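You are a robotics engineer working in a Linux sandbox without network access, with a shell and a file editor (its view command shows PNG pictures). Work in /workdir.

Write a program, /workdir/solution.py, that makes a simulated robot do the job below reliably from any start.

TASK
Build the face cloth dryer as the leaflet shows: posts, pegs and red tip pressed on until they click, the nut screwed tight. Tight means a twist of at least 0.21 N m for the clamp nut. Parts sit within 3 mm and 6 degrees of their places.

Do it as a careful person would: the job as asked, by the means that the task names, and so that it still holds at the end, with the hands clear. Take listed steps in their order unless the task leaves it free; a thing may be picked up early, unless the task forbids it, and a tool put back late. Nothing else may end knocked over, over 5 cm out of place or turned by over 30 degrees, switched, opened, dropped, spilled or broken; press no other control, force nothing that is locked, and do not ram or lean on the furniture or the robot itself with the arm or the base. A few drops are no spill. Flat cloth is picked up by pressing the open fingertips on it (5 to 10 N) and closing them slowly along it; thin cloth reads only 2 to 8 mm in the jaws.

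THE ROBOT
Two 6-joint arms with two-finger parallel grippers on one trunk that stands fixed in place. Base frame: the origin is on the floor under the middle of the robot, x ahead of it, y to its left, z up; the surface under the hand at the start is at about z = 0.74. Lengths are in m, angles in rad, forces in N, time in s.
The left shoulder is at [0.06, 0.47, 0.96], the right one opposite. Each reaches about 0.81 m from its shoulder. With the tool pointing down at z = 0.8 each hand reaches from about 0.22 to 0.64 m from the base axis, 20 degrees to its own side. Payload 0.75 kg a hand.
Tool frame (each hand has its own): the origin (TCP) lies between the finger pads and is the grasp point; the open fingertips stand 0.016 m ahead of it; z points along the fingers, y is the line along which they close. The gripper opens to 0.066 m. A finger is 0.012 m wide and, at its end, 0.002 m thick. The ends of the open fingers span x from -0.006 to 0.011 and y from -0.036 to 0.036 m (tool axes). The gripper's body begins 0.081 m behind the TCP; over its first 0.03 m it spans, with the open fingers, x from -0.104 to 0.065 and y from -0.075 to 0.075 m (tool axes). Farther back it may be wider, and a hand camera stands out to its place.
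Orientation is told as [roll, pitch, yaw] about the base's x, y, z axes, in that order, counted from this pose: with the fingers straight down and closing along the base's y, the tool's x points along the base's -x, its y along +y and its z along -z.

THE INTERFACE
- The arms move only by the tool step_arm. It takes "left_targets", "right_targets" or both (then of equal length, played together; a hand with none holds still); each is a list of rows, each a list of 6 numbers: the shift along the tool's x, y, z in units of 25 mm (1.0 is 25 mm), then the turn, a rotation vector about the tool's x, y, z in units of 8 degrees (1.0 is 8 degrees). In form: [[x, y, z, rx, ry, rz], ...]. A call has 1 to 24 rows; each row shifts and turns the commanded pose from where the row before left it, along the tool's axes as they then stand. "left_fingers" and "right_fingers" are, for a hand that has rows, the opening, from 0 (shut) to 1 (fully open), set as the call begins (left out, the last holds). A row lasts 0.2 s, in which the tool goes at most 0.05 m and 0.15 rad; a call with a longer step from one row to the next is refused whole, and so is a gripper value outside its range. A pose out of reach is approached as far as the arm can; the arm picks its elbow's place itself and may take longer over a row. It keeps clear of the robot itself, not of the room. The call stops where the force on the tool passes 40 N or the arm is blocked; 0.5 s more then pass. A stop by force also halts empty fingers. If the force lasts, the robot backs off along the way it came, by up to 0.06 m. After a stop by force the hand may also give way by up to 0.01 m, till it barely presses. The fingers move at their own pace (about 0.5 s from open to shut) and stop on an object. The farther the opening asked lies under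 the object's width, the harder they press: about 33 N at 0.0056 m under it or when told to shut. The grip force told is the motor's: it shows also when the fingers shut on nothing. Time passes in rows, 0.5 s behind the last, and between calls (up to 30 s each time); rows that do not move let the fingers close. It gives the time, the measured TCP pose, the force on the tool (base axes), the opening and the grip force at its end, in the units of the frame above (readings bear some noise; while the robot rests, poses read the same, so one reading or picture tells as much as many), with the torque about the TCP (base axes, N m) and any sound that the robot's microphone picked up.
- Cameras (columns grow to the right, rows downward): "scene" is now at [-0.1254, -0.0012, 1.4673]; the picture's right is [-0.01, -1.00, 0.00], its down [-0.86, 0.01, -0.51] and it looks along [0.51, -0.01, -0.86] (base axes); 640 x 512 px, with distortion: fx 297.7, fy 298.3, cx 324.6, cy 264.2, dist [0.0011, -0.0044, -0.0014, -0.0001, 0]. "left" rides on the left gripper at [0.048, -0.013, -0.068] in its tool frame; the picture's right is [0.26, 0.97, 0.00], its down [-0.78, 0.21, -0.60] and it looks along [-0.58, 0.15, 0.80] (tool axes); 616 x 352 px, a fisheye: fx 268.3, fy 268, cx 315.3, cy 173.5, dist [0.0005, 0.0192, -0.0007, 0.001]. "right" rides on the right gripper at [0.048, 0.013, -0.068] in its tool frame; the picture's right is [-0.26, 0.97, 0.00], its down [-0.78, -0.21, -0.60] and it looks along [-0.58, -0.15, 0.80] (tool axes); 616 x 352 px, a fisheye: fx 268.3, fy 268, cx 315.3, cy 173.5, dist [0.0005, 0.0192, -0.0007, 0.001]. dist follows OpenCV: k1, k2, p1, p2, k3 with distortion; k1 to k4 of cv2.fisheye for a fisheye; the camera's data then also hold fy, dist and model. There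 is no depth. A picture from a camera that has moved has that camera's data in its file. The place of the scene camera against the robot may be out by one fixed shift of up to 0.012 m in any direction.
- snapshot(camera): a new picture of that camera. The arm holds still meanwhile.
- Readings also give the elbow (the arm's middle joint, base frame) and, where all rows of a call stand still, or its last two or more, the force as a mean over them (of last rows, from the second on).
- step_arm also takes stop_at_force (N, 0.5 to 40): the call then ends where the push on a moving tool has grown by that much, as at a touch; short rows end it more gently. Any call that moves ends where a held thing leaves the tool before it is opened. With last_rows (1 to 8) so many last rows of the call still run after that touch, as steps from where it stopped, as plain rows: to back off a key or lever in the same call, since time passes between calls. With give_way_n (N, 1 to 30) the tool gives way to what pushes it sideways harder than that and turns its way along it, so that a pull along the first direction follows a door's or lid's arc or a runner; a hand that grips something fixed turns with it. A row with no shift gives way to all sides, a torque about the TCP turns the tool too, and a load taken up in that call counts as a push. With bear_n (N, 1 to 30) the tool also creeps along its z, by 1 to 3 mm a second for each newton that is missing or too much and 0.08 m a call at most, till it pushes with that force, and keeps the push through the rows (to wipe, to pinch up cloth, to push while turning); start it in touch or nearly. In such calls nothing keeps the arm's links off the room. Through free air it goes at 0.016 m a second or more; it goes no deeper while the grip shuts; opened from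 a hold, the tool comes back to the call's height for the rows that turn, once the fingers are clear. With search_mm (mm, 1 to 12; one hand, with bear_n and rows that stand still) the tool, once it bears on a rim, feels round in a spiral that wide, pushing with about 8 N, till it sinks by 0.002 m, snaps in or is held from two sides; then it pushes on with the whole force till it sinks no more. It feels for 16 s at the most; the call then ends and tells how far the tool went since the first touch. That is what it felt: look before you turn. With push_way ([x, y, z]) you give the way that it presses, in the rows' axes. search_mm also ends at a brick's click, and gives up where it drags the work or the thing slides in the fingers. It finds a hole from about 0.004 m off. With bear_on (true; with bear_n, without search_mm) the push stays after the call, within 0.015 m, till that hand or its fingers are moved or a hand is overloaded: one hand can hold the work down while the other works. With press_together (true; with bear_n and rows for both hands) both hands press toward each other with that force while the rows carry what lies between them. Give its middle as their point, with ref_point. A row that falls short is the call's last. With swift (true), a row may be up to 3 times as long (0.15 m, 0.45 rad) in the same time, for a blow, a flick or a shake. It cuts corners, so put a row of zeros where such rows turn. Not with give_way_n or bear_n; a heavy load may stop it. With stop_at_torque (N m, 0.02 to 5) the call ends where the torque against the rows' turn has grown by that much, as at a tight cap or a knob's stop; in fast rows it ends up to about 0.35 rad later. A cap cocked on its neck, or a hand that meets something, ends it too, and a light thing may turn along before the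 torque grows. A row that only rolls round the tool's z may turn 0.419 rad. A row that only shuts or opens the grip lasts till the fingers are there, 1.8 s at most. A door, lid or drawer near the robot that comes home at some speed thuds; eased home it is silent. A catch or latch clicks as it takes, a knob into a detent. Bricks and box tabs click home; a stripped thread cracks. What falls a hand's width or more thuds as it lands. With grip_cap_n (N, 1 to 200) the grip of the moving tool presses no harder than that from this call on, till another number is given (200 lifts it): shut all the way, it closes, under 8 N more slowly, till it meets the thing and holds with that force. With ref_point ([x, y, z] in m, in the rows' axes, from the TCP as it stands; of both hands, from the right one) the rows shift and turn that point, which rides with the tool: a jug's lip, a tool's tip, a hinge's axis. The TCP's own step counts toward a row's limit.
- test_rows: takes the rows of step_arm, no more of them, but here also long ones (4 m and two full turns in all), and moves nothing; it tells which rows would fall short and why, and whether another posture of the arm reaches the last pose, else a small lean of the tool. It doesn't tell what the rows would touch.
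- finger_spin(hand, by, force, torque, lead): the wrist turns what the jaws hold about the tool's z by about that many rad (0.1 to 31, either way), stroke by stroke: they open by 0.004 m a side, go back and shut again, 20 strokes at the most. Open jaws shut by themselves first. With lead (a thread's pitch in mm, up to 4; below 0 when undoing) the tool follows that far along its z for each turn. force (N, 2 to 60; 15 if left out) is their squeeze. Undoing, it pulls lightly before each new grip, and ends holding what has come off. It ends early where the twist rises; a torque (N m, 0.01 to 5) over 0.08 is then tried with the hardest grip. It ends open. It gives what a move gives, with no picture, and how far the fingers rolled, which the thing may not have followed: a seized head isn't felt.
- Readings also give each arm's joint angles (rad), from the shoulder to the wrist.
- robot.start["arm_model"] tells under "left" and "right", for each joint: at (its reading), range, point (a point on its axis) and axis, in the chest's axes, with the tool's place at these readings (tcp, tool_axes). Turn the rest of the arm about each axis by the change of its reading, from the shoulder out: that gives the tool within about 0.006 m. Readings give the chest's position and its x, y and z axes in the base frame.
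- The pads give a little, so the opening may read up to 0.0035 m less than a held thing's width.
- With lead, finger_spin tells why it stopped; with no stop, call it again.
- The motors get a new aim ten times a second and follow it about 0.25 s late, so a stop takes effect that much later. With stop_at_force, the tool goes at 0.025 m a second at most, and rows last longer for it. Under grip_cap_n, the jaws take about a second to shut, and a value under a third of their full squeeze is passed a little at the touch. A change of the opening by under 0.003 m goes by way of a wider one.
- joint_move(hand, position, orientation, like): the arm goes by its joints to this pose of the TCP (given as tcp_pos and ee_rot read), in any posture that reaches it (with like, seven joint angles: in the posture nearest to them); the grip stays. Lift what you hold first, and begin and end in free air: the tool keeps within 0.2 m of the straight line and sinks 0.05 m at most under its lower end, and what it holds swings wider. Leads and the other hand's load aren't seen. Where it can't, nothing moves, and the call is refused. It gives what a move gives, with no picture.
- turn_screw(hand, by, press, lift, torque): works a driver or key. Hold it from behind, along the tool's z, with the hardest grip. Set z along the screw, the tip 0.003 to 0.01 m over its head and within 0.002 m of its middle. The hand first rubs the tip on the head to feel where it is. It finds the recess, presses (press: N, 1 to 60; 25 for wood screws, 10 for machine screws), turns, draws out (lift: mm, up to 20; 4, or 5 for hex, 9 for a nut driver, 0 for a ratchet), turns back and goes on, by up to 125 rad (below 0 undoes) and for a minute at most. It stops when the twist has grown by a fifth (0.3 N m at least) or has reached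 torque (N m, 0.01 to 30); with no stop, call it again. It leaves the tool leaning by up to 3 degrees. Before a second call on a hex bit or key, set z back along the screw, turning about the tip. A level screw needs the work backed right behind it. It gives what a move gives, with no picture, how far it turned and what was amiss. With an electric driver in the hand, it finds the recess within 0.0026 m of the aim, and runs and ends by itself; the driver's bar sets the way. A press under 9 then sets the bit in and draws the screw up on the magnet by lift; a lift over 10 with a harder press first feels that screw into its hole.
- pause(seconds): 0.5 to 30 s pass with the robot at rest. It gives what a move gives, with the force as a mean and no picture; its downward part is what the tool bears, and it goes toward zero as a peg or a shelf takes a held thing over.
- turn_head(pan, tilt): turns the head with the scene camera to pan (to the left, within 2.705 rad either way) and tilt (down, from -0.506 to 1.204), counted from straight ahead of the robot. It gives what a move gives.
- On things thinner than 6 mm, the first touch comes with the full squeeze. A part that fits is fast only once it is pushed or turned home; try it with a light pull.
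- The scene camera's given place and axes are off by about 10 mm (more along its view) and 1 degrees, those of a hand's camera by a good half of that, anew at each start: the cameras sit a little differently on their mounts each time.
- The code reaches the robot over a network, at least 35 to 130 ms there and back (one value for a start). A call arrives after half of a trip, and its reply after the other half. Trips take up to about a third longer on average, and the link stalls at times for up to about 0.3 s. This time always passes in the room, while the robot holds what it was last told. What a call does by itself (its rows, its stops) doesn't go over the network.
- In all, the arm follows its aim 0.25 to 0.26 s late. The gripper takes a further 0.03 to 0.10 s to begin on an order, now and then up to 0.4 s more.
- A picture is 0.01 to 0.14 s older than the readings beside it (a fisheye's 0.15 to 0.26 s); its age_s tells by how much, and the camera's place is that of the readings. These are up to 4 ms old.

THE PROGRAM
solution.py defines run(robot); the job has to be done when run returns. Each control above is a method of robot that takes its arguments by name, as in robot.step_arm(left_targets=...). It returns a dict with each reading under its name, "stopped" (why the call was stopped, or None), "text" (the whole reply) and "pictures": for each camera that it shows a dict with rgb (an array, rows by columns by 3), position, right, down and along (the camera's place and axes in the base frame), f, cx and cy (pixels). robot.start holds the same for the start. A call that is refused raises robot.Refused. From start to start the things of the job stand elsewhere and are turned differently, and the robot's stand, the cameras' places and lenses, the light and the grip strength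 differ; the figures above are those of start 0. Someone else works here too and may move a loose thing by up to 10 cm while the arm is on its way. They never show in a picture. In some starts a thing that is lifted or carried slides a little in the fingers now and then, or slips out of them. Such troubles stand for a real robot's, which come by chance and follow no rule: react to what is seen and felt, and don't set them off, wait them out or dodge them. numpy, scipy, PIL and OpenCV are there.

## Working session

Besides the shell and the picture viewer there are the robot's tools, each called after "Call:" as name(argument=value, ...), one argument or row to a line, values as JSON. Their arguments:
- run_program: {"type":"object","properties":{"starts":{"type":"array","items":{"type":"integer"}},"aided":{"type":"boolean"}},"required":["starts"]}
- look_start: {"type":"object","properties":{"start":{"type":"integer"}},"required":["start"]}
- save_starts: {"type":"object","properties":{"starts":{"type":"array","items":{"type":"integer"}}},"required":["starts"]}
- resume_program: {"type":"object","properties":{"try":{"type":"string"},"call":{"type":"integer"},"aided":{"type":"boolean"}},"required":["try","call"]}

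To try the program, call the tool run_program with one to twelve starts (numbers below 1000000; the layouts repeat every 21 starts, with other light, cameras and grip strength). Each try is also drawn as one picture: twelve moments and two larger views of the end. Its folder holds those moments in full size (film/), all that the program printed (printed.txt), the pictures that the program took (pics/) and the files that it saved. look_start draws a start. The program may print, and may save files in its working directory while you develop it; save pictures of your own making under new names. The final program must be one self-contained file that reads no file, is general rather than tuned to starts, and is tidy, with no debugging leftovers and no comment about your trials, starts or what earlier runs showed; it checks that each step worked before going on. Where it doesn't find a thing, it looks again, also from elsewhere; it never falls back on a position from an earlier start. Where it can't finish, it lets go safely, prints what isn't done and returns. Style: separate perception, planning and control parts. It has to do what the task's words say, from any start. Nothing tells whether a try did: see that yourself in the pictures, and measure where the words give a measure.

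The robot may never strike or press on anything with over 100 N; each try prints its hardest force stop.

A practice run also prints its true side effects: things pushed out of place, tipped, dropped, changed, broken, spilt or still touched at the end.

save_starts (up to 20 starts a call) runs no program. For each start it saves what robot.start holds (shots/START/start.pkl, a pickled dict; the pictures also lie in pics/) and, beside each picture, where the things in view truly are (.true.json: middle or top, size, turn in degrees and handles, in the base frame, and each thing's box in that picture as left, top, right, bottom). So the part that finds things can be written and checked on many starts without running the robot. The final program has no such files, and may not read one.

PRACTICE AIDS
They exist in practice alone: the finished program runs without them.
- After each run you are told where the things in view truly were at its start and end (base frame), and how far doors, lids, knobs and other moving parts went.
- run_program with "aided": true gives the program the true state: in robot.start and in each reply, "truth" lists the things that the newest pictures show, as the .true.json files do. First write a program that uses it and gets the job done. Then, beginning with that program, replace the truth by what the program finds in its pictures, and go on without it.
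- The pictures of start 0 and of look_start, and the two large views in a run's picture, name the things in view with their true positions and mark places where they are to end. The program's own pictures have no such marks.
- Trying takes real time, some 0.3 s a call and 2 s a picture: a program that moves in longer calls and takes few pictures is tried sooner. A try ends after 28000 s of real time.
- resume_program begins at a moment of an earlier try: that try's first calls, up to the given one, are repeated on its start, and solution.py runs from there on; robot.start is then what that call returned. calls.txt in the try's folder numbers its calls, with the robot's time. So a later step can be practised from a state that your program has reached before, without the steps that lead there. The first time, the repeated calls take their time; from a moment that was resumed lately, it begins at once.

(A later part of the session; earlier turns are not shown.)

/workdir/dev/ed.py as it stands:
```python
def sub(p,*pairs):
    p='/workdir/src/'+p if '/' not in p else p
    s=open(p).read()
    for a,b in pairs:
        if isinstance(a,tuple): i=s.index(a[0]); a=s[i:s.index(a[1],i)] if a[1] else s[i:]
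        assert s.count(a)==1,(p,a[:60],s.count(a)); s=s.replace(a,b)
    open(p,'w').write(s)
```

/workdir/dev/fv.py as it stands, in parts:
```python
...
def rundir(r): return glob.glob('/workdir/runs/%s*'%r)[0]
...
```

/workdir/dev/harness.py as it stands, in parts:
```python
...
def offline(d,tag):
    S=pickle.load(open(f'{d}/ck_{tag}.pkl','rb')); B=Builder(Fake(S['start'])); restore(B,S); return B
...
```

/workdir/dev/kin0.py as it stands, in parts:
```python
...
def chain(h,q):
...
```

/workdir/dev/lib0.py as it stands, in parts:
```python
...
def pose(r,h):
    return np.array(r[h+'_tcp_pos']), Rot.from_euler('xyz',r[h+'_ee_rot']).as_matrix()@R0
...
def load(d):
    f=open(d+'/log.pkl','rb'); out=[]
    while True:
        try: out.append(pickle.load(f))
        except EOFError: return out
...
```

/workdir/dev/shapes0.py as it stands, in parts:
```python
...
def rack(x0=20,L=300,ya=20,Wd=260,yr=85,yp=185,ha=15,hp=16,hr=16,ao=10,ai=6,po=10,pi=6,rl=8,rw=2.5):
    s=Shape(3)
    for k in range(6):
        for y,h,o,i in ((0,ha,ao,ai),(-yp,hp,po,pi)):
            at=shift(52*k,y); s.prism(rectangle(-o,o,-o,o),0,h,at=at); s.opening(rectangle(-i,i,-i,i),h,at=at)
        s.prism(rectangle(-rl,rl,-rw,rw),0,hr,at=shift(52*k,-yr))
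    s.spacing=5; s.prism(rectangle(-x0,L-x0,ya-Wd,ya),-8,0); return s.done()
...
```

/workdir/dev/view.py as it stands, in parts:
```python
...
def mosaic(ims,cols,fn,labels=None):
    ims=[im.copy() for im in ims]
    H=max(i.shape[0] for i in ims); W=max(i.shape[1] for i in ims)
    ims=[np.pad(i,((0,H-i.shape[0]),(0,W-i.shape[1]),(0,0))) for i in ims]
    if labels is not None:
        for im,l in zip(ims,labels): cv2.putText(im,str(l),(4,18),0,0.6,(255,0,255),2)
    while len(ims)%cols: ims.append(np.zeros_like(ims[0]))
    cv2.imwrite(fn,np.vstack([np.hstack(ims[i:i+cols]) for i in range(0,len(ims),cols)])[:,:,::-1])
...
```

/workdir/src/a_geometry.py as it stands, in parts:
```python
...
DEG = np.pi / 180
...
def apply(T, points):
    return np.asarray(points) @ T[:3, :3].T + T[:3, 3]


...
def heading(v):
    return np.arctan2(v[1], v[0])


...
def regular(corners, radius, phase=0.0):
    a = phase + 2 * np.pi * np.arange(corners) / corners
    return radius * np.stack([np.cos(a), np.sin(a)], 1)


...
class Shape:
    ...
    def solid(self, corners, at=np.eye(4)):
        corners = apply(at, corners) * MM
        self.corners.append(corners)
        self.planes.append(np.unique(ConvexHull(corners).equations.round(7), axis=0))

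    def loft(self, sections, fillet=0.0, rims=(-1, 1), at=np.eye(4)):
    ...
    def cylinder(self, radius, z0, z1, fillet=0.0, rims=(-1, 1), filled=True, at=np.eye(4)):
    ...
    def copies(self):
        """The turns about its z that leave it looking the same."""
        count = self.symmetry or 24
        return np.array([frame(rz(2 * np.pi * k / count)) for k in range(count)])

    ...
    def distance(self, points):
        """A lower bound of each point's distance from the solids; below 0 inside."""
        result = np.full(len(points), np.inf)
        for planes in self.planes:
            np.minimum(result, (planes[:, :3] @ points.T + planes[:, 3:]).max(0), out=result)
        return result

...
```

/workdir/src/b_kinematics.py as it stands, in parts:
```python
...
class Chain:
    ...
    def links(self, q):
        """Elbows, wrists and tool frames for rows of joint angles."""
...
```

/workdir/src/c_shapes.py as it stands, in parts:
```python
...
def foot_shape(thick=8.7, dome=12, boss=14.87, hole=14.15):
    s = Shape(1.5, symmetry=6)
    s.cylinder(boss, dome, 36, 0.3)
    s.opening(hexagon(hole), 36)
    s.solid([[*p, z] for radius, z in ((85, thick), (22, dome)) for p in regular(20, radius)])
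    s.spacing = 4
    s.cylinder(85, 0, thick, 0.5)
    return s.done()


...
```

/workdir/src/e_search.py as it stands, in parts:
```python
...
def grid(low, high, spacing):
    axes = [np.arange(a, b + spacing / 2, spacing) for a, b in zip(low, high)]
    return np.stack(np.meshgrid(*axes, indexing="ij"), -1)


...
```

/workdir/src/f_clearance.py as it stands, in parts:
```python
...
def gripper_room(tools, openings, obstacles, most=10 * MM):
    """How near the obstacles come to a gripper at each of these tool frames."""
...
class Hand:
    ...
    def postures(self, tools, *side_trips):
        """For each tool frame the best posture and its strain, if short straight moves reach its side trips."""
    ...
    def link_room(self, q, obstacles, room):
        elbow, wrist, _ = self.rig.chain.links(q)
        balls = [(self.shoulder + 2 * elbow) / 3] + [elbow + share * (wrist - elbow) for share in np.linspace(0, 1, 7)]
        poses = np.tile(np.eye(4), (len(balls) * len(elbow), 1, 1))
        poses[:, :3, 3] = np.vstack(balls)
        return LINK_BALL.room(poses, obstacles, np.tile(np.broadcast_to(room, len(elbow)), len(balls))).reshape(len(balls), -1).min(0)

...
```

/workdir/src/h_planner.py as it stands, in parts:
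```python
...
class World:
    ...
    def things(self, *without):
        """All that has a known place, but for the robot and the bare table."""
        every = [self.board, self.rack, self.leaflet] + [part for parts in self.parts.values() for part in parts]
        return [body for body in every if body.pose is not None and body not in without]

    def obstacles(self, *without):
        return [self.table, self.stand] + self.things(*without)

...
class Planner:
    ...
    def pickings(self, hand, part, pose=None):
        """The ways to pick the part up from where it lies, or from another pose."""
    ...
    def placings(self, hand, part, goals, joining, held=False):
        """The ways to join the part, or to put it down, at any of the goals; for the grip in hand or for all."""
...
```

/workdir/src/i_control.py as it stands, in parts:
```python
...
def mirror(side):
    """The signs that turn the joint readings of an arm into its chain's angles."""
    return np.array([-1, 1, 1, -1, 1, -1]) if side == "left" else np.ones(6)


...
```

Call:
run_program(
  starts=[1,2,3,4,5,6,7,8,9,10,11,12],
)

```text
start 1: the program ran to its end; ended at 93 s after 44 calls; force stops 0; side effects: none; picture: runs/020_start1/film.png
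truly, at the start (base frame, m): dryer foot middle [0.544, 0.009, 0.758], turned 3.0 degrees; drip dish middle [0.59, 0.368, 0.757], turned 177.0 degrees; arm hub middle [0.351, 0.292, 0.766], turned -178.0 degrees; dryer arm middle [0.413, -0.464, 0.748], turned 2.0 degrees; dryer arm middle [0.476, -0.164, 0.745], turned -173.0 degrees; dryer arm middle [0.646, -0.257, 0.745], turned -85.0 degrees; dryer arm middle [0.536, -0.345, 0.753], turned 138.0 degrees; dryer arm middle [0.683, 0.106, 0.745], turned -80.0 degrees; dryer arm middle [0.569, -0.253, 0.753], turned 16.0 degrees; hub cover middle [0.385, 0.159, 0.756], turned -133.0 degrees; short post middle [0.418, 0.385, 0.814], turned -90.0 degrees; post coupler middle [0.327, -0.064, 0.759], turned 98.0 degrees; threaded post middle [0.418, 0.325, 0.829], turned -90.0 degrees; hanging peg middle [0.504, -0.207, 0.78], turned -60.0 degrees; hanging peg middle [0.359, -0.245, 0.755], turned 133.0 degrees; hanging peg middle [0.603, -0.45, 0.754], turned 25.0 degrees
truly, at the end (base frame, m): dryer foot middle [0.544, 0.009, 0.758], turned 3.0 degrees; drip dish middle [0.59, 0.368, 0.757], turned 177.0 degrees; arm hub middle [0.351, 0.292, 0.766], turned -178.0 degrees; dryer arm middle [0.413, -0.464, 0.748], turned 2.0 degrees; dryer arm middle [0.476, -0.164, 0.745], turned -173.0 degrees; dryer arm middle [0.646, -0.257, 0.745], turned -85.0 degrees; dryer arm middle [0.536, -0.345, 0.753], turned 138.0 degrees; dryer arm middle [0.683, 0.106, 0.745], turned -80.0 degrees; dryer arm middle [0.569, -0.253, 0.753], turned 16.0 degrees; hub cover middle [0.385, 0.159, 0.756], turned -133.0 degrees; short post middle [0.418, 0.385, 0.814], turned -90.0 degrees; post coupler middle [0.327, -0.064, 0.759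], turned 98.0 degrees; threaded post middle [0.418, 0.325, 0.829], turned -90.0 degrees; hanging peg middle [0.504, -0.207, 0.78], turned -60.0 degrees; hanging peg middle [0.359, -0.245, 0.755], turned 133.0 degrees; hanging peg middle [0.603, -0.45, 0.754], turned 25.0 degrees
open: [('dish', 1), ('short post', 1)]

start 2: the program ran to its end; ended at 171 s after 74 calls; force stops 0; side effects: none; picture: runs/020_start2/film.png
truly, at the start (base frame, m): dryer foot middle [0.493, -0.015, 0.758], turned -90.0 degrees; drip dish middle [0.627, 0.374, 0.757], turned 7.0 degrees; arm hub middle [0.662, 0.069, 0.758], turned 69.0 degrees; dryer arm middle [0.367, -0.32, 0.753], turned -80.0 degrees; dryer arm middle [0.349, -0.036, 0.745], turned -66.0 degrees; dryer arm middle [0.532, -0.345, 0.753], turned 151.0 degrees; dryer arm middle [0.462, -0.198, 0.753], turned -55.0 degrees; dryer arm middle [0.333, -0.158, 0.745], turned -178.0 degrees; dryer arm middle [0.279, -0.27, 0.745], turned -78.0 degrees; hub cover middle [0.603, 0.19, 0.756], turned 176.0 degrees; short post middle [0.418, 0.385, 0.814], turned -90.0 degrees; post coupler middle [0.281, 0.248, 0.759], turned 131.0 degrees; threaded post middle [0.418, 0.325, 0.829], turned -90.0 degrees; hanging peg middle [0.499, -0.423, 0.755], turned 74.0 degrees; hanging peg middle [0.471, -0.15, 0.747], turned 29.0 degrees; hanging peg middle [0.617, -0.276, 0.755], turned -131.0 degrees
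truly, at the end (base frame, m): dryer foot middle [0.493, -0.015, 0.758], turned -90.0 degrees; drip dish middle [0.627, 0.374, 0.757], turned 7.0 degrees; arm hub middle [0.662, 0.069, 0.758], turned 69.0 degrees; dryer arm middle [0.367, -0.32, 0.753], turned -80.0 degrees; dryer arm middle [0.349, -0.036, 0.745], turned -66.0 degrees; dryer arm middle [0.532, -0.345, 0.753], turned 151.0 degrees; dryer arm middle [0.462, -0.198, 0.753], turned -55.0 degrees; dryer arm middle [0.333, -0.158, 0.745], turned -178.0 degrees; dryer arm middle [0.279, -0.27, 0.745], turned -78.0 degrees; hub cover middle [0.603, 0.19, 0.756], turned 176.0 degrees; short post middle [0.418, 0.385, 0.814], turned -90.0 degrees; post coupler middle [0.281, 0.248, 0.759], turned 131.0 degrees; threaded post middle [0.418, 0.325, 0.829], turned -90.0 degrees; hanging peg middle [0.499, -0.423, 0.755], turned 74.0 degrees; hanging peg middle [0.471, -0.15, 0.747], turned 29.0 degrees; hanging peg middle [0.617, -0.276, 0.755], turned -131.0 degrees
open: [('dish', 1), ('short post', 1)]

start 3: the program did not end by itself; ended at 83 s after 44 calls; force stops 0; side effects: none; picture: runs/020_start3/film.png
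truly, at the start (base frame, m): dryer foot middle [0.512, -0.068, 0.758], turned -89.0 degrees; drip dish middle [0.542, 0.365, 0.757], turned 140.0 degrees; arm hub middle [0.64, 0.087, 0.763], turned -152.0 degrees; dryer arm middle [0.298, -0.425, 0.751], turned -128.0 degrees; dryer arm middle [0.444, -0.306, 0.753], turned -119.0 degrees; dryer arm middle [0.347, -0.115, 0.745], turned -125.0 degrees; dryer arm middle [0.643, -0.395, 0.748], turned -81.0 degrees; dryer arm middle [0.599, -0.254, 0.766], turned -156.0 degrees; dryer arm middle [0.336, -0.207, 0.75], turned 50.0 degrees; hub cover middle [0.41, 0.08, 0.753], turned -5.0 degrees; short post middle [0.418, 0.335, 0.814], turned -90.0 degrees; post coupler middle [0.287, 0.088, 0.759], turned -39.0 degrees; threaded post middle [0.418, 0.275, 0.829], turned -90.0 degrees; hanging peg middle [0.355, -0.474, 0.755], turned -125.0 degrees; hanging peg middle [0.271, -0.369, 0.747], turned -51.0 degrees; hanging peg middle [0.548, -0.473, 0.755], turned -40.0 degrees
truly, at the end (base frame, m): dryer foot middle [0.512, -0.068, 0.758], turned -89.0 degrees; drip dish middle [0.542, 0.365, 0.757], turned 140.0 degrees; arm hub middle [0.64, 0.087, 0.763], turned -152.0 degrees; dryer arm middle [0.298, -0.425, 0.751], turned -128.0 degrees; dryer arm middle [0.444, -0.306, 0.753], turned -119.0 degrees; dryer arm middle [0.347, -0.115, 0.745], turned -125.0 degrees; dryer arm middle [0.643, -0.395, 0.748], turned -81.0 degrees; dryer arm middle [0.599, -0.254, 0.766], turned -156.0 degrees; dryer arm middle [0.336, -0.207, 0.75], turned 50.0 degrees; hub cover middle [0.41, 0.08, 0.753], turned -5.0 degrees; short post middle [0.418, 0.335, 0.814], turned -90.0 degrees; post coupler middle [0.287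, 0.088, 0.759], turned -39.0 degrees; threaded post middle [0.418, 0.275, 0.829], turned -90.0 degrees; hanging peg middle [0.355, -0.474, 0.755], turned -125.0 degrees; hanging peg middle [0.271, -0.369, 0.747], turned -51.0 degrees; hanging peg middle [0.548, -0.473, 0.755], turned -40.0 degrees

start 4: the program ran to its end; ended at 89 s after 47 calls; force stops 0; side effects: none; picture: runs/020_start4/film.png
truly, at the start (base frame, m): dryer foot middle [0.51, -0.103, 0.758], turned -88.0 degrees; drip dish middle [0.596, 0.273, 0.757], turned -176.0 degrees; arm hub middle [0.604, 0.056, 0.766], turned 157.0 degrees; dryer arm middle [0.345, -0.135, 0.745], turned 107.0 degrees; dryer arm middle [0.304, -0.319, 0.753], turned -37.0 degrees; dryer arm middle [0.522, -0.521, 0.753], turned -79.0 degrees; dryer arm middle [0.288, -0.45, 0.745], turned -80.0 degrees; dryer arm middle [0.343, -0.371, 0.753], turned 3.0 degrees; dryer arm middle [0.44, -0.253, 0.745], turned -154.0 degrees; hub cover middle [0.331, 0.0, 0.748], turned 123.0 degrees; short post middle [0.418, 0.285, 0.814], turned -90.0 degrees; post coupler middle [0.322, 0.375, 0.759], turned 121.0 degrees; threaded post middle [0.418, 0.225, 0.829], turned -90.0 degrees; hanging peg middle [0.27, -0.167, 0.747], turned -39.0 degrees; hanging peg middle [0.357, -0.528, 0.755], turned 76.0 degrees; hanging peg middle [0.545, -0.448, 0.755], turned 82.0 degrees
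truly, at the end (base frame, m): dryer foot middle [0.51, -0.103, 0.758], turned -88.0 degrees; drip dish middle [0.596, 0.273, 0.757], turned -176.0 degrees; arm hub middle [0.604, 0.056, 0.766], turned 157.0 degrees; dryer arm middle [0.345, -0.135, 0.745], turned 107.0 degrees; dryer arm middle [0.304, -0.319, 0.753], turned -37.0 degrees; dryer arm middle [0.522, -0.521, 0.753], turned -79.0 degrees; dryer arm middle [0.288, -0.45, 0.745], turned -80.0 degrees; dryer arm middle [0.343, -0.371, 0.753], turned 3.0 degrees; dryer arm middle [0.44, -0.253, 0.745], turned -154.0 degrees; hub cover middle [0.331, 0.0, 0.748], turned 123.0 degrees; short post middle [0.418, 0.285, 0.814], turned -90.0 degrees; post coupler middle [0.322, 0.375, 0.759], turned 121.0 degrees; threaded post middle [0.418, 0.225, 0.829], turned -90.0 degrees; hanging peg middle [0.27, -0.167, 0.747], turned -39.0 degrees; hanging peg middle [0.357, -0.528, 0.755], turned 76.0 degrees; hanging peg middle [0.545, -0.448, 0.755], turned 82.0 degrees
open: [('dish', 1), ('short post', 1)]

start 5: the program ran to its end; ended at 384 s after 171 calls; force stops 2, the hardest at 40 N; side effects: none; picture: runs/020_start5/film.png
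truly, at the start (base frame, m): dryer foot middle [0.521, -0.012, 0.758], turned 98.0 degrees; drip dish middle [0.563, 0.342, 0.757], turned -91.0 degrees; arm hub middle [0.631, 0.198, 0.766], turned -89.0 degrees; dryer arm middle [0.579, -0.329, 0.753], turned -89.0 degrees; dryer arm middle [0.597, -0.206, 0.766], turned 136.0 degrees; dryer arm middle [0.341, 0.024, 0.745], turned 11.0 degrees; dryer arm middle [0.314, -0.26, 0.753], turned 173.0 degrees; dryer arm middle [0.505, -0.135, 0.745], turned -169.0 degrees; dryer arm middle [0.417, -0.272, 0.753], turned 66.0 degrees; hub cover middle [0.369, 0.156, 0.756], turned 111.0 degrees; short post middle [0.439, 0.388, 0.814], turned -91.0 degrees; post coupler middle [0.474, 0.466, 0.759], turned -178.0 degrees; threaded post middle [0.438, 0.328, 0.829], turned -91.0 degrees; hanging peg middle [0.357, -0.117, 0.747], turned 142.0 degrees; hanging peg middle [0.547, -0.455, 0.752], turned 35.0 degrees; hanging peg middle [0.474, -0.379, 0.78], turned 60.0 degrees
truly, at the end (base frame, m): dryer foot middle [0.521, -0.012, 0.758], turned 98.0 degrees; drip dish middle [0.563, 0.342, 0.757], turned -91.0 degrees; arm hub middle [0.631, 0.198, 0.766], turned -89.0 degrees; dryer arm middle [0.579, -0.329, 0.753], turned -89.0 degrees; dryer arm middle [0.597, -0.206, 0.766], turned 136.0 degrees; dryer arm middle [0.341, 0.024, 0.745], turned 11.0 degrees; dryer arm middle [0.314, -0.26, 0.753], turned 173.0 degrees; dryer arm middle [0.505, -0.135, 0.745], turned -169.0 degrees; dryer arm middle [0.417, -0.272, 0.753], turned 66.0 degrees; hub cover middle [0.369, 0.156, 0.756], turned 111.0 degrees; short post middle [0.439, 0.388, 0.814], turned -91.0 degrees; post coupler middle [0.474, 0.466, 0.759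], turned -178.0 degrees; threaded post middle [0.438, 0.328, 0.829], turned -91.0 degrees; hanging peg middle [0.357, -0.117, 0.747], turned 142.0 degrees; hanging peg middle [0.547, -0.455, 0.752], turned 35.0 degrees; hanging peg middle [0.474, -0.379, 0.78], turned 60.0 degrees
open: [('dish', 1), ('short post', 1)]

start 6: the program ran to its end; ended at 548 s after 245 calls; force stops 0; side effects: none; picture: runs/020_start6/film.png
truly, at the start (base frame, m): dryer foot middle [0.454, 0.017, 0.758], turned -92.0 degrees; drip dish middle [0.599, 0.411, 0.757], turned -92.0 degrees; arm hub middle [0.636, 0.016, 0.758], turned 139.0 degrees; dryer arm middle [0.333, -0.252, 0.766], turned -90.0 degrees; dryer arm middle [0.309, 0.0, 0.745], turned 73.0 degrees; dryer arm middle [0.424, -0.244, 0.753], turned -176.0 degrees; dryer arm middle [0.325, -0.125, 0.745], turned 90.0 degrees; dryer arm middle [0.512, -0.153, 0.748], turned 24.0 degrees; dryer arm middle [0.593, -0.252, 0.766], turned -90.0 degrees; hub cover middle [0.501, 0.201, 0.756], turned -94.0 degrees; short post middle [0.427, 0.42, 0.814], turned -91.0 degrees; post coupler middle [0.554, 0.303, 0.767], turned 29.0 degrees; threaded post middle [0.427, 0.36, 0.829], turned -91.0 degrees; hanging peg middle [0.623, -0.36, 0.753], turned 138.0 degrees; hanging peg middle [0.29, -0.441, 0.75], turned 42.0 degrees; hanging peg middle [0.412, -0.462, 0.75], turned -51.0 degrees
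truly, at the end (base frame, m): dryer foot middle [0.454, 0.017, 0.758], turned -92.0 degrees; drip dish middle [0.599, 0.411, 0.757], turned -92.0 degrees; arm hub middle [0.636, 0.016, 0.758], turned 139.0 degrees; dryer arm middle [0.333, -0.252, 0.766], turned -90.0 degrees; dryer arm middle [0.309, 0.0, 0.745], turned 73.0 degrees; dryer arm middle [0.424, -0.244, 0.753], turned -176.0 degrees; dryer arm middle [0.325, -0.125, 0.745], turned 90.0 degrees; dryer arm middle [0.512, -0.153, 0.748], turned 24.0 degrees; dryer arm middle [0.593, -0.252, 0.766], turned -90.0 degrees; hub cover middle [0.501, 0.201, 0.756], turned -94.0 degrees; short post middle [0.427, 0.42, 0.814], turned -91.0 degrees; post coupler middle [0.554, 0.303, 0.767], turned 29.0 degrees; threaded post middle [0.427, 0.36, 0.829], turned -91.0 degrees; hanging peg middle [0.623, -0.36, 0.753], turned 138.0 degrees; hanging peg middle [0.29, -0.441, 0.75], turned 42.0 degrees; hanging peg middle [0.412, -0.462, 0.75], turned -51.0 degrees
open: [('dish', 1), ('short post', 1)]

start 7: the program ran to its end; ended at 537 s after 252 calls; force stops 0; side effects: none; picture: runs/020_start7/film.png
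truly, at the start (base frame, m): dryer foot middle [0.554, -0.036, 0.758], turned -176.0 degrees; drip dish middle [0.625, 0.318, 0.757], turned -115.0 degrees; arm hub middle [0.668, 0.14, 0.766], turned 142.0 degrees; dryer arm middle [0.588, -0.177, 0.745], turned 11.0 degrees; dryer arm middle [0.369, -0.171, 0.745], turned 7.0 degrees; dryer arm middle [0.536, -0.495, 0.753], turned -40.0 degrees; dryer arm middle [0.414, -0.306, 0.753], turned 176.0 degrees; dryer arm middle [0.525, -0.3, 0.753], turned -8.0 degrees; dryer arm middle [0.478, -0.467, 0.753], turned -76.0 degrees; hub cover middle [0.527, 0.114, 0.756], turned 91.0 degrees; short post middle [0.482, 0.332, 0.814], turned -89.0 degrees; post coupler middle [0.424, 0.131, 0.767], turned 93.0 degrees; threaded post middle [0.484, 0.272, 0.829], turned -89.0 degrees; hanging peg middle [0.381, -0.522, 0.75], turned 148.0 degrees; hanging peg middle [0.321, -0.496, 0.749], turned -80.0 degrees; hanging peg middle [0.62, -0.234, 0.755], turned -36.0 degrees
truly, at the end (base frame, m): dryer foot middle [0.554, -0.036, 0.758], turned -176.0 degrees; drip dish middle [0.625, 0.318, 0.757], turned -115.0 degrees; arm hub middle [0.668, 0.14, 0.766], turned 142.0 degrees; dryer arm middle [0.588, -0.177, 0.745], turned 11.0 degrees; dryer arm middle [0.369, -0.171, 0.745], turned 7.0 degrees; dryer arm middle [0.536, -0.495, 0.753], turned -40.0 degrees; dryer arm middle [0.414, -0.306, 0.753], turned 176.0 degrees; dryer arm middle [0.525, -0.3, 0.753], turned -8.0 degrees; dryer arm middle [0.478, -0.467, 0.753], turned -76.0 degrees; hub cover middle [0.527, 0.114, 0.756], turned 91.0 degrees; short post middle [0.482, 0.332, 0.814], turned -89.0 degrees; post coupler middle [0.424, 0.131, 0.767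], turned 93.0 degrees; threaded post middle [0.484, 0.272, 0.829], turned -89.0 degrees; hanging peg middle [0.381, -0.522, 0.75], turned 148.0 degrees; hanging peg middle [0.321, -0.496, 0.749], turned -80.0 degrees; hanging peg middle [0.62, -0.234, 0.755], turned -36.0 degrees
open: [('dish', 1), ('short post', 1)]

start 8: the program did not end by itself; ended at 80 s after 47 calls; force stops 0; side effects: none; picture: runs/020_start8/film.png
truly, at the start (base frame, m): dryer foot middle [0.407, -0.102, 0.758], turned 170.0 degrees; drip dish middle [0.621, 0.237, 0.757], turned -128.0 degrees; arm hub middle [0.368, 0.071, 0.763], turned 77.0 degrees; dryer arm middle [0.312, -0.335, 0.742], turned 58.0 degrees; dryer arm middle [0.435, -0.306, 0.766], turned -90.0 degrees; dryer arm middle [0.507, -0.522, 0.751], turned 60.0 degrees; dryer arm middle [0.538, -0.103, 0.745], turned -87.0 degrees; dryer arm middle [0.616, -0.137, 0.751], turned 85.0 degrees; dryer arm middle [0.643, -0.086, 0.745], turned 1.0 degrees; hub cover middle [0.477, 0.441, 0.748], turned 178.0 degrees; short post middle [0.484, 0.328, 0.814], turned -90.0 degrees; post coupler middle [0.42, 0.161, 0.767], turned -34.0 degrees; threaded post middle [0.484, 0.268, 0.829], turned -90.0 degrees; hanging peg middle [0.562, -0.374, 0.755], turned 127.0 degrees; hanging peg middle [0.639, -0.512, 0.752], turned 8.0 degrees; hanging peg middle [0.477, -0.484, 0.755], turned -130.0 degrees
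truly, at the end (base frame, m): dryer foot middle [0.407, -0.102, 0.758], turned 170.0 degrees; drip dish middle [0.621, 0.237, 0.757], turned -128.0 degrees; arm hub middle [0.368, 0.071, 0.763], turned 77.0 degrees; dryer arm middle [0.312, -0.335, 0.742], turned 58.0 degrees; dryer arm middle [0.435, -0.306, 0.766], turned -90.0 degrees; dryer arm middle [0.507, -0.522, 0.751], turned 60.0 degrees; dryer arm middle [0.538, -0.103, 0.745], turned -87.0 degrees; dryer arm middle [0.616, -0.137, 0.751], turned 85.0 degrees; dryer arm middle [0.643, -0.086, 0.745], turned 1.0 degrees; hub cover middle [0.477, 0.441, 0.748], turned 178.0 degrees; short post middle [0.484, 0.328, 0.814], turned -90.0 degrees; post coupler middle [0.42, 0.161, 0.767], turned -34.0 degrees; threaded post middle [0.484, 0.268, 0.829], turned -90.0 degrees; hanging peg middle [0.562, -0.374, 0.755], turned 127.0 degrees; hanging peg middle [0.639, -0.512, 0.752], turned 8.0 degrees; hanging peg middle [0.477, -0.484, 0.755], turned -130.0 degrees

start 9: the program ran to its end; ended at 78 s after 41 calls; force stops 0; side effects: none; picture: runs/020_start9/film.png
truly, at the start (base frame, m): dryer foot middle [0.492, -0.198, 0.758], turned -91.0 degrees; drip dish middle [0.583, 0.141, 0.757], turned 31.0 degrees; arm hub middle [0.592, -0.036, 0.766], turned 142.0 degrees; dryer arm middle [0.281, -0.648, 0.745], turned 88.0 degrees; dryer arm middle [0.332, -0.168, 0.745], turned 83.0 degrees; dryer arm middle [0.545, -0.463, 0.753], turned -147.0 degrees; dryer arm middle [0.629, -0.378, 0.745], turned 110.0 degrees; dryer arm middle [0.474, -0.635, 0.753], turned 46.0 degrees; dryer arm middle [0.626, -0.233, 0.745], turned 75.0 degrees; hub cover middle [0.331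, -0.036, 0.756], turned 60.0 degrees; short post middle [0.417, 0.171, 0.814], turned -90.0 degrees; post coupler middle [0.37, -0.276, 0.759], turned 99.0 degrees; threaded post middle [0.417, 0.111, 0.829], turned -90.0 degrees; hanging peg middle [0.327, -0.345, 0.747], turned -151.0 degrees; hanging peg middle [0.434, -0.536, 0.755], turned 149.0 degrees; hanging peg middle [0.603, -0.547, 0.755], turned 78.0 degrees
truly, at the end (base frame, m): dryer foot middle [0.492, -0.198, 0.758], turned -91.0 degrees; drip dish middle [0.583, 0.141, 0.757], turned 31.0 degrees; arm hub middle [0.592, -0.036, 0.766], turned 142.0 degrees; dryer arm middle [0.281, -0.648, 0.745], turned 88.0 degrees; dryer arm middle [0.332, -0.168, 0.745], turned 83.0 degrees; dryer arm middle [0.545, -0.463, 0.753], turned -147.0 degrees; dryer arm middle [0.629, -0.378, 0.745], turned 110.0 degrees; dryer arm middle [0.474, -0.635, 0.753], turned 46.0 degrees; dryer arm middle [0.626, -0.233, 0.745], turned 75.0 degrees; hub cover middle [0.331, -0.036, 0.756], turned 60.0 degrees; short post middle [0.417, 0.171, 0.814], turned -90.0 degrees; post coupler middle [0.37, -0.276, 0.759], turned 99.0 degrees; threaded post middle [0.417, 0.111, 0.829], turned -90.0 degrees; hanging peg middle [0.327, -0.345, 0.747], turned -151.0 degrees; hanging peg middle [0.434, -0.536, 0.755], turned 149.0 degrees; hanging peg middle [0.603, -0.547, 0.755], turned 78.0 degrees
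open: [('dish', 1), ('short post', 1)]

start 10: the program ran to its end; ended at 170 s after 73 calls; force stops 0; side effects: none; picture: runs/020_start10/film.png
truly, at the start (base frame, m): dryer foot middle [0.608, -0.055, 0.758], turned -91.0 degrees; drip dish middle [0.663, 0.353, 0.757], turned -11.0 degrees; arm hub middle [0.574, 0.125, 0.766], turned -139.0 degrees; dryer arm middle [0.403, -0.405, 0.753], turned 25.0 degrees; dryer arm middle [0.435, -0.175, 0.745], turned 74.0 degrees; dryer arm middle [0.492, -0.509, 0.753], turned -171.0 degrees; dryer arm middle [0.725, -0.224, 0.745], turned -60.0 degrees; dryer arm middle [0.649, -0.342, 0.753], turned -145.0 degrees; dryer arm middle [0.565, -0.197, 0.745], turned 3.0 degrees; hub cover middle [0.446, -0.005, 0.748], turned -116.0 degrees; short post middle [0.493, 0.349, 0.814], turned -89.0 degrees; post coupler middle [0.397, 0.204, 0.767], turned 112.0 degrees; threaded post middle [0.494, 0.289, 0.829], turned -89.0 degrees; hanging peg middle [0.463, -0.332, 0.755], turned 39.0 degrees; hanging peg middle [0.703, -0.411, 0.755], turned -163.0 degrees; hanging peg middle [0.358, -0.336, 0.745], turned 9.0 degrees
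truly, at the end (base frame, m): dryer foot middle [0.608, -0.055, 0.758], turned -91.0 degrees; drip dish middle [0.663, 0.353, 0.757], turned -11.0 degrees; arm hub middle [0.574, 0.125, 0.766], turned -139.0 degrees; dryer arm middle [0.403, -0.405, 0.753], turned 25.0 degrees; dryer arm middle [0.435, -0.175, 0.745], turned 74.0 degrees; dryer arm middle [0.492, -0.509, 0.753], turned -171.0 degrees; dryer arm middle [0.725, -0.224, 0.745], turned -60.0 degrees; dryer arm middle [0.649, -0.342, 0.753], turned -145.0 degrees; dryer arm middle [0.565, -0.197, 0.745], turned 3.0 degrees; hub cover middle [0.446, -0.005, 0.748], turned -116.0 degrees; short post middle [0.493, 0.349, 0.814], turned -89.0 degrees; post coupler middle [0.397, 0.204, 0.767], turned 112.0 degrees; threaded post middle [0.494, 0.289, 0.829], turned -89.0 degrees; hanging peg middle [0.463, -0.332, 0.755], turned 39.0 degrees; hanging peg middle [0.703, -0.411, 0.755], turned -163.0 degrees; hanging peg middle [0.358, -0.336, 0.745], turned 9.0 degrees
open: [('dish', 1), ('short post', 1)]

start 11: the program ran to its end; ended at 187 s after 77 calls; force stops 0; side effects: none; picture: runs/020_start11/film.png
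truly, at the start (base frame, m): dryer foot middle [0.543, -0.065, 0.758], turned -90.0 degrees; drip dish middle [0.624, 0.312, 0.757], turned -100.0 degrees; arm hub middle [0.655, 0.147, 0.766], turned -10.0 degrees; dryer arm middle [0.416, -0.217, 0.745], turned -171.0 degrees; dryer arm middle [0.512, -0.31, 0.753], turned -163.0 degrees; dryer arm middle [0.603, -0.214, 0.745], turned -171.0 degrees; dryer arm middle [0.41, -0.464, 0.753], turned 113.0 degrees; dryer arm middle [0.534, -0.589, 0.745], turned -167.0 degrees; dryer arm middle [0.437, 0.01, 0.745], turned -98.0 degrees; hub cover middle [0.488, 0.14, 0.755], turned 114.0 degrees; short post middle [0.509, 0.378, 0.814], turned -100.0 degrees; post coupler middle [0.409, -0.083, 0.759], turned -9.0 degrees; threaded post middle [0.498, 0.319, 0.829], turned -100.0 degrees; hanging peg middle [0.62, -0.483, 0.755], turned -4.0 degrees; hanging peg middle [0.34, -0.364, 0.751], turned -60.0 degrees; hanging peg middle [0.38, -0.157, 0.747], turned 87.0 degrees
truly, at the end (base frame, m): dryer foot middle [0.543, -0.065, 0.758], turned -90.0 degrees; drip dish middle [0.624, 0.312, 0.757], turned -100.0 degrees; arm hub middle [0.655, 0.147, 0.766], turned -10.0 degrees; dryer arm middle [0.416, -0.217, 0.745], turned -171.0 degrees; dryer arm middle [0.512, -0.31, 0.753], turned -163.0 degrees; dryer arm middle [0.603, -0.214, 0.745], turned -171.0 degrees; dryer arm middle [0.41, -0.464, 0.753], turned 113.0 degrees; dryer arm middle [0.534, -0.589, 0.745], turned -167.0 degrees; dryer arm middle [0.437, 0.01, 0.745], turned -98.0 degrees; hub cover middle [0.488, 0.14, 0.755], turned 114.0 degrees; short post middle [0.509, 0.378, 0.814], turned -100.0 degrees; post coupler middle [0.409,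 -0.083, 0.759], turned -9.0 degrees; threaded post middle [0.498, 0.319, 0.829], turned -100.0 degrees; hanging peg middle [0.62, -0.483, 0.755], turned -4.0 degrees; hanging peg middle [0.34, -0.364, 0.751], turned -60.0 degrees; hanging peg middle [0.38, -0.157, 0.747], turned 87.0 degrees
open: [('dish', 1), ('short post', 1)]

start 12: the program ran to its end; ended at 308 s after 145 calls; force stops 0; side effects: none; picture: runs/020_start12/film.png
truly, at the start (base frame, m): dryer foot middle [0.585, -0.04, 0.758], turned -19.0 degrees; drip dish middle [0.69, 0.293, 0.757], turned -175.0 degrees; arm hub middle [0.71, 0.144, 0.766], turned -161.0 degrees; dryer arm middle [0.424, -0.15, 0.745], turned -82.0 degrees; dryer arm middle [0.542, -0.18, 0.745], turned -6.0 degrees; dryer arm middle [0.376, -0.474, 0.748], turned -27.0 degrees; dryer arm middle [0.431, -0.394, 0.753], turned -167.0 degrees; dryer arm middle [0.537, -0.283, 0.766], turned 88.0 degrees; dryer arm middle [0.631, -0.311, 0.753], turned -20.0 degrees; hub cover middle [0.519, 0.148, 0.756], turned 36.0 degrees; short post middle [0.526, 0.323, 0.814], turned -88.0 degrees; post coupler middle [0.407, 0.104, 0.764], turned -102.0 degrees; threaded post middle [0.528, 0.263, 0.829], turned -88.0 degrees; hanging peg middle [0.475, -0.213, 0.747], turned 108.0 degrees; hanging peg middle [0.507, -0.488, 0.755], turned -27.0 degrees; hanging peg middle [0.756, -0.537, 0.747], turned 170.0 degrees
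truly, at the end (base frame, m): dryer foot middle [0.585, -0.04, 0.758], turned -19.0 degrees; drip dish middle [0.69, 0.293, 0.757], turned -175.0 degrees; arm hub middle [0.71, 0.144, 0.766], turned -161.0 degrees; dryer arm middle [0.424, -0.15, 0.745], turned -82.0 degrees; dryer arm middle [0.542, -0.18, 0.745], turned -6.0 degrees; dryer arm middle [0.376, -0.474, 0.748], turned -27.0 degrees; dryer arm middle [0.431, -0.394, 0.753], turned -167.0 degrees; dryer arm middle [0.537, -0.283, 0.766], turned 88.0 degrees; dryer arm middle [0.631, -0.311, 0.753], turned -20.0 degrees; hub cover middle [0.519, 0.148, 0.756], turned 36.0 degrees; short post middle [0.526, 0.323, 0.814], turned -88.0 degrees; post coupler middle [0.407, 0.104, 0.764], turned -102.0 degrees; threaded post middle [0.528, 0.263, 0.829], turned -88.0 degrees; hanging peg middle [0.475, -0.213, 0.747], turned 108.0 degrees; hanging peg middle [0.507, -0.488, 0.755], turned -27.0 degrees; hanging peg middle [0.756, -0.537, 0.747], turned 170.0 degrees
open: [('dish', 1), ('short post', 1)]
```

```bash
cd /workdir/runs; for s in 1 2 3 4 5 6 7 8 9 10 11 12; do echo "== $s"; grep -v CHECK 020_start$s/notes.txt | cut -d']' -f2- | cut -c1-110 | awk '!seen[$0]++' | head -5; tail -n 2 020_start$s/printed.txt | cut -c1-200 | grep -v open; done
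```

```text
== 1
 site [ 0.35 -0.08  0.74] from [0.545 0.007 0.741]
 !! trying again: the coupler cannot be moved out of the way
== 2
  search ['arm'] [ 0.246 -0.615] [0.713 0.588]
 site [ 0.348 -0.079  0.74 ] from [ 0.492 -0.014  0.74 ]
 !! trying again: the arm cannot be moved out of the way
== 3
== 4
 site [ 0.349 -0.082  0.74 ] from [ 0.51  -0.106  0.74 ]
 !! trying again: the arm cannot be moved out of the way
== 5
  search ['dish', 'nut'] [ 0.244 -0.614] [0.71 0.59]
 site [ 0.346 -0.078  0.74 ] from [ 0.518 -0.011  0.74 ]
 !! trying again: the arm cannot be moved out of the way
  search ['nut'] [ 0.244 -0.614] [0.71 0.59]
       step_arm ['stopped in row 12 (right hand): the force on the tool passed its limit at 40 N (the readings
== 6
       step_arm ['the right forearm leant on something, up to 13 N', 'stopped in row 19 (right hand): the arm 
       step_arm ['the right forearm leant on something, up to 23 N', 'stopped in row 3 (right hand): the arm w
       step_arm ['the right forearm leant on something, up to 27 N', 'stopped in row 3 (right hand): the arm w
 !! a view is left out: the right arm stopped on its way: stopped in row 3 (right hand): the arm was blocked; 
  search ['arm', 'nut', 'peg', 'peg'] [ 0.248 -0.612] [0.716 0.626]
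== 7
  search ['peg', 'peg'] [ 0.299 -0.667] [0.765 0.532]
  search ['peg'] [ 0.299 -0.667] [0.765 0.532]
 site [ 0.401 -0.127  0.74 ] from [ 0.557 -0.037  0.739]
 !! trying again: the arm cannot be moved out of the way
       step_arm ['stopped in row 8 (right hand): the arm was blocked (hand on something outside); the commande
== 8
== 9
 site [ 0.344 -0.156  0.74 ] from [ 0.488 -0.199  0.739]
 !! trying again: the coupler cannot be moved out of the way
== 10
  search ['nut'] [ 0.348 -0.695] [0.814 0.55 ]
 site [ 0.45  -0.167  0.74 ] from [ 0.609 -0.054  0.739]
 !! trying again: the arm cannot be moved out of the way
== 11
  search ['dish'] [ 0.292 -0.672] [0.754 0.565]
 site [ 0.394 -0.12   0.74 ] from [ 0.538 -0.072  0.74 ]
 !! trying again: the coupler cannot be moved out of the way
== 12
  search ['dish', 'hub'] [ 0.346 -0.673] [0.808 0.517]
       step_arm ['the right forearm leant on something, up to 17 N', 'stopped in row 11 (right hand): the arm 
       step_arm ['the right forearm leant on something, up to 25 N', 'stopped in row 5 (right hand): the arm w
       step_arm ['the right forearm leant on something, up to 27 N', 'stopped in row 5 (right hand): the arm w
 !! a view is left out: the right arm stopped on its way: stopped in row 5 (right hand): the arm was blocked (
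```

```bash
cd /workdir/dev; cat ../runs/020_start3/printed.txt | tail -3; cat /sys/fs/cgroup/memory.events 2>/dev/null; cat > t43.py <<'E'
from harness import *
B=offline('/workdir/runs/020_start1','survey'); W=B.world; P=B.planner
part=W.parts['coupler'][0]; print(part.pose[:3], [h.opening for h in W.hands])
spots=P.spots(part,lambda p:3*np.linalg.norm(p-part.middle,axis=1),5); print([s[0][:3,3] for s in spots])
for h in W.hands:
    print(h.name,np.isfinite(P.pickings(h,part).costs).sum(),np.isfinite(P.placings(h,part,spots[0],joining=False).costs).sum())
    tools=(part.pose@part.shape.copies[:,None]@part.kind.grips).reshape(-1,4,4); q,s=h.postures(tools); ok=np.isfinite(s); print(ok.sum())
    for b in W.obstacles(part):
        r=h.link_room(q[ok],[b],5*MM); g=gripper_room(tools[ok],.04,[b])
        if (r<0).mean()>.3 or (g<0).mean()>.3: print('  ',b.name,(r<0).mean(),(g<0).mean(),b.pose[:3,3])
E
python t43.py
```

```text
[[ 0.638 -0.77  -0.013  0.329]
 [ 0.77   0.639 -0.005 -0.064]
 [ 0.012 -0.007  1.     0.74 ]] [0.0657, 0.0658]
[]Traceback (most recent call last):
  File "/workdir/dev/t43.py", line 6, in <module>
    print(h.name,np.isfinite(P.pickings(h,part).costs).sum(),np.isfinite(P.placings(h,part,spots[0],joining=False).costs).sum())
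                                                                                           ~~~~~^^^
IndexError: list index out of range
```

```bash
cd /workdir/dev; cat > t43.py <<'E'
from harness import *
B=offline('/workdir/runs/020_start1','survey'); W=B.world; P=B.planner
print(W.front_edge)
for b in W.things(): print(b.name,b.middle, np.round(np.degrees(heading(b.pose[:3,0]))))
E
python t43.py | head -8; grep -n "def grid" -A3 ../src/*.py
```

```text
0.25754145175953974
board [0.466 0.284 0.752] -0.0
rack [ 0.463 -0.316  0.752] -0.0
leaflet [ 0.75  -0.268  0.874] -0.0
foot [0.545 0.007 0.759] -71.0
dish [0.594 0.365 0.757] 152.0
short post [0.42  0.382 0.815] 89.0
coupler [ 0.329 -0.064  0.759] 50.0
../src/e_search.py:7:def grid(low, high, spacing):
../src/e_search.py-8-    axes = [np.arange(a, b + spacing / 2, spacing) for a, b in zip(low, high)]
../src/e_search.py-9-    return np.stack(np.meshgrid(*axes, indexing="ij"), -1)
../src/e_search.py-10-
```

```bash
cd /workdir/dev; cat >> t43.py <<'E'
part=W.parts['coupler'][0]; shape=part.shape
places = grid([W.front_edge + shape.radius + 0.015, -0.6, 0], [0.72, 0.45, 0], 0.015).reshape(-1, 3)+EZ*.745
for b in W.things(part,W.board):
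    d=b.shape.distance(apply(inv(b.pose),places)); 
    if not (d>.04).mean()>.8: print('X',b.name,(d>.04).mean(),b.pose)
print('X',len(P.spots(part,lambda p:3*np.linalg.norm(p-part.middle,axis=1),5)), np.linalg.norm(places - part.middle, axis=1).min())
E
python t43.py | grep -A4 X
```

```text
X rack 0.7207382224380767 [[ 1.     0.004 -0.003  0.334]
 [-0.004  1.    -0.001 -0.206]
 [ 0.003  0.001  1.     0.748]
 [ 0.     0.     0.     1.   ]]
X foot 0.0 [[ 0.327  0.945 -0.005  0.545]
 [-0.945  0.327 -0.     0.007]
 [ 0.001  0.005  1.     0.741]
 [ 0.     0.     0.     1.   ]]
X 0 0.014447474436809805
```

```bash
cd /workdir/dev; python - <<'E'
from ed import sub
sub('c_shapes.py',('''for radius, z in ((85, thick), (22, dome)) for p in regular(20, radius)])
    s.spacing = 4
    s.cylinder(85, 0, thick, 0.5)''','''for radius, z in ((85, 0), (85, thick), (22, dome)) for p in regular(28, radius)])
    s.spacing = 4
    s.cylinder(85, 0, thick, 0.5, filled=False)'''))
sub('a_geometry.py',('''        self.planes.append(np.unique(ConvexHull(corners).equations.round(7), axis=0))
''','''        box = np.c_[np.vstack([np.eye(3), -np.eye(3)]), np.r_[-corners.max(0), corners.min(0)]]
        self.planes.append(np.unique(np.vstack([ConvexHull(corners).equations, box]).round(7) + 0.0, axis=0))
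'''))
E
cat > t44.py <<'E'
from fv import *
for run in ('020_start5','020_start6','020_start7','020_start12'):
    d=rundir(run); L=load(d); B=offline(d,'survey'); W=B.world; print(run,'leaflet',None if W.leaflet.pose is None else (W.leaflet.pose[:3,3],round(heading(W.leaflet.pose[:3,0])/DEG)),'rack',W.rack.pose[:3,3]); last=-9
    for i,(n,k,r) in enumerate(L):
        if r.get('stopped') and i>last+6:
            last=i; h=W.hands['right' in r['stopped']]; q=np.delete(r[h.name+'_joint angles'],2)*mirror(h.name); e,w,T=(x[0] for x in h.rig.chain.links(q))
            print(' ',i,r['time'],r['stopped'][:70],'q',q,'elbow',e,'wrist',w,'tcp',T[:3,3],T[:3,2],'F',r[h.name+'_force'])
E
python t44.py; ls ../runs/020_start6/film
```

```text
020_start5 leaflet (array([ 0.696, -0.302,  0.744]), 10) rack [ 0.33  -0.204  0.749]
  148 346.9 stopped in row 12 (right hand): the force on the tool passed its limit q [-0.405 -0.159  1.923  0.497  1.389  0.417] elbow [ 0.07  -0.475  1.266] wrist [ 0.341 -0.591  1.208] tcp [ 0.38  -0.505  1.032] [ 0.195  0.426 -0.883] F [5.6, -2.4, 1.1]
020_start6 leaflet (array([ 0.754, -0.231,  0.741]), 10) rack [ 0.336 -0.203  0.749]
  39 80.5 stopped in row 19 (right hand): the arm was blocked; the commanded pos q [-0.543 -0.084  2.276  0.44   1.365 -1.213] elbow [ 0.089 -0.488  1.264] wrist [ 0.298 -0.613  1.09 ] tcp [ 0.281 -0.506  0.922] [-0.084  0.537 -0.839] F [-4.0, 2.6, -0.9]
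  105 248.9 stopped in row 8 (right hand): the arm was blocked; the commanded pose q [-0.319  0.454  1.571  0.654  1.367  0.283] elbow [ 0.236 -0.528  1.203] wrist [ 0.492 -0.612  1.072] tcp [ 0.499 -0.49   0.915] [ 0.036  0.616 -0.787] F [1.3, -1.2, -1.6]
  173 384.9 stopped in row 11 (right hand): the arm was blocked (forearm on someth q [-0.309  0.504  1.522  0.607  1.162  1.878] elbow [ 0.248 -0.53   1.194] wrist [ 0.504 -0.612  1.062] tcp [ 0.541 -0.514  0.892] [ 0.184  0.491 -0.852] F [-2.6, 1.3, -1.8]
020_start7 leaflet (array([ 0.714, -0.317,  0.743]), 0) rack [ 0.386 -0.257  0.748]
  172 366.6 stopped in row 8 (right hand): the arm was blocked (hand on something  q [-0.431  0.433  1.613  0.494  1.014  1.976] elbow [ 0.224 -0.545  1.207] wrist [ 0.466 -0.657  1.07 ] tcp [ 0.522 -0.594  0.889] [ 0.284  0.312 -0.906] F [-0.4, 0.7, 0.7]
  206 440.6 stopped in row 13 (right hand): the arm was blocked; the commanded pos q [-0.438  0.602  1.478  0.806  1.349  1.431] elbow [ 0.258 -0.563  1.173] wrist [ 0.495 -0.674  1.027] tcp [ 0.53  -0.535  0.888] [ 0.174  0.696 -0.697] F [5.4, -1.7, 0.9]
020_start12 leaflet (array([ 0.83 , -0.326,  0.744]), 8) rack [ 0.43  -0.262  0.748]
  69 153.6 stopped in row 11 (right hand): the arm was blocked (hand on something q [-0.414  0.782  1.281  0.911  1.243  0.74 ] elbow [ 0.292 -0.572  1.131] wrist [ 0.534 -0.678  0.989] tcp [ 0.596 -0.543  0.857] [ 0.31   0.681 -0.664] F [-8.0, 3.6, 0.8]
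00_0s.png
01_20s.png
02_40s.png
03_63s.png
04_89s.png
05_154s.png
06_186s.png
07_239s.png
08_297s.png
09_371s.png
10_439s.png
11_548s.png
```

```bash
cd /workdir/dev; python - <<'E'
from fv import *
ims=[];lab=[]
for s in (5,6,7,12,1,9):
    L=load(rundir('020_start%d'%s)); p=next(r['pictures']['scene'] for n,k,r in L[1:] if 'scene' in r.get('pictures',{})); ims.append((255*(p['rgb'][20:360]/255.)**.7).astype(np.uint8)); lab.append(s)
mosaic(ims,2,'/workdir/v/a.png',lab)
E
```

```text
(no output)
```

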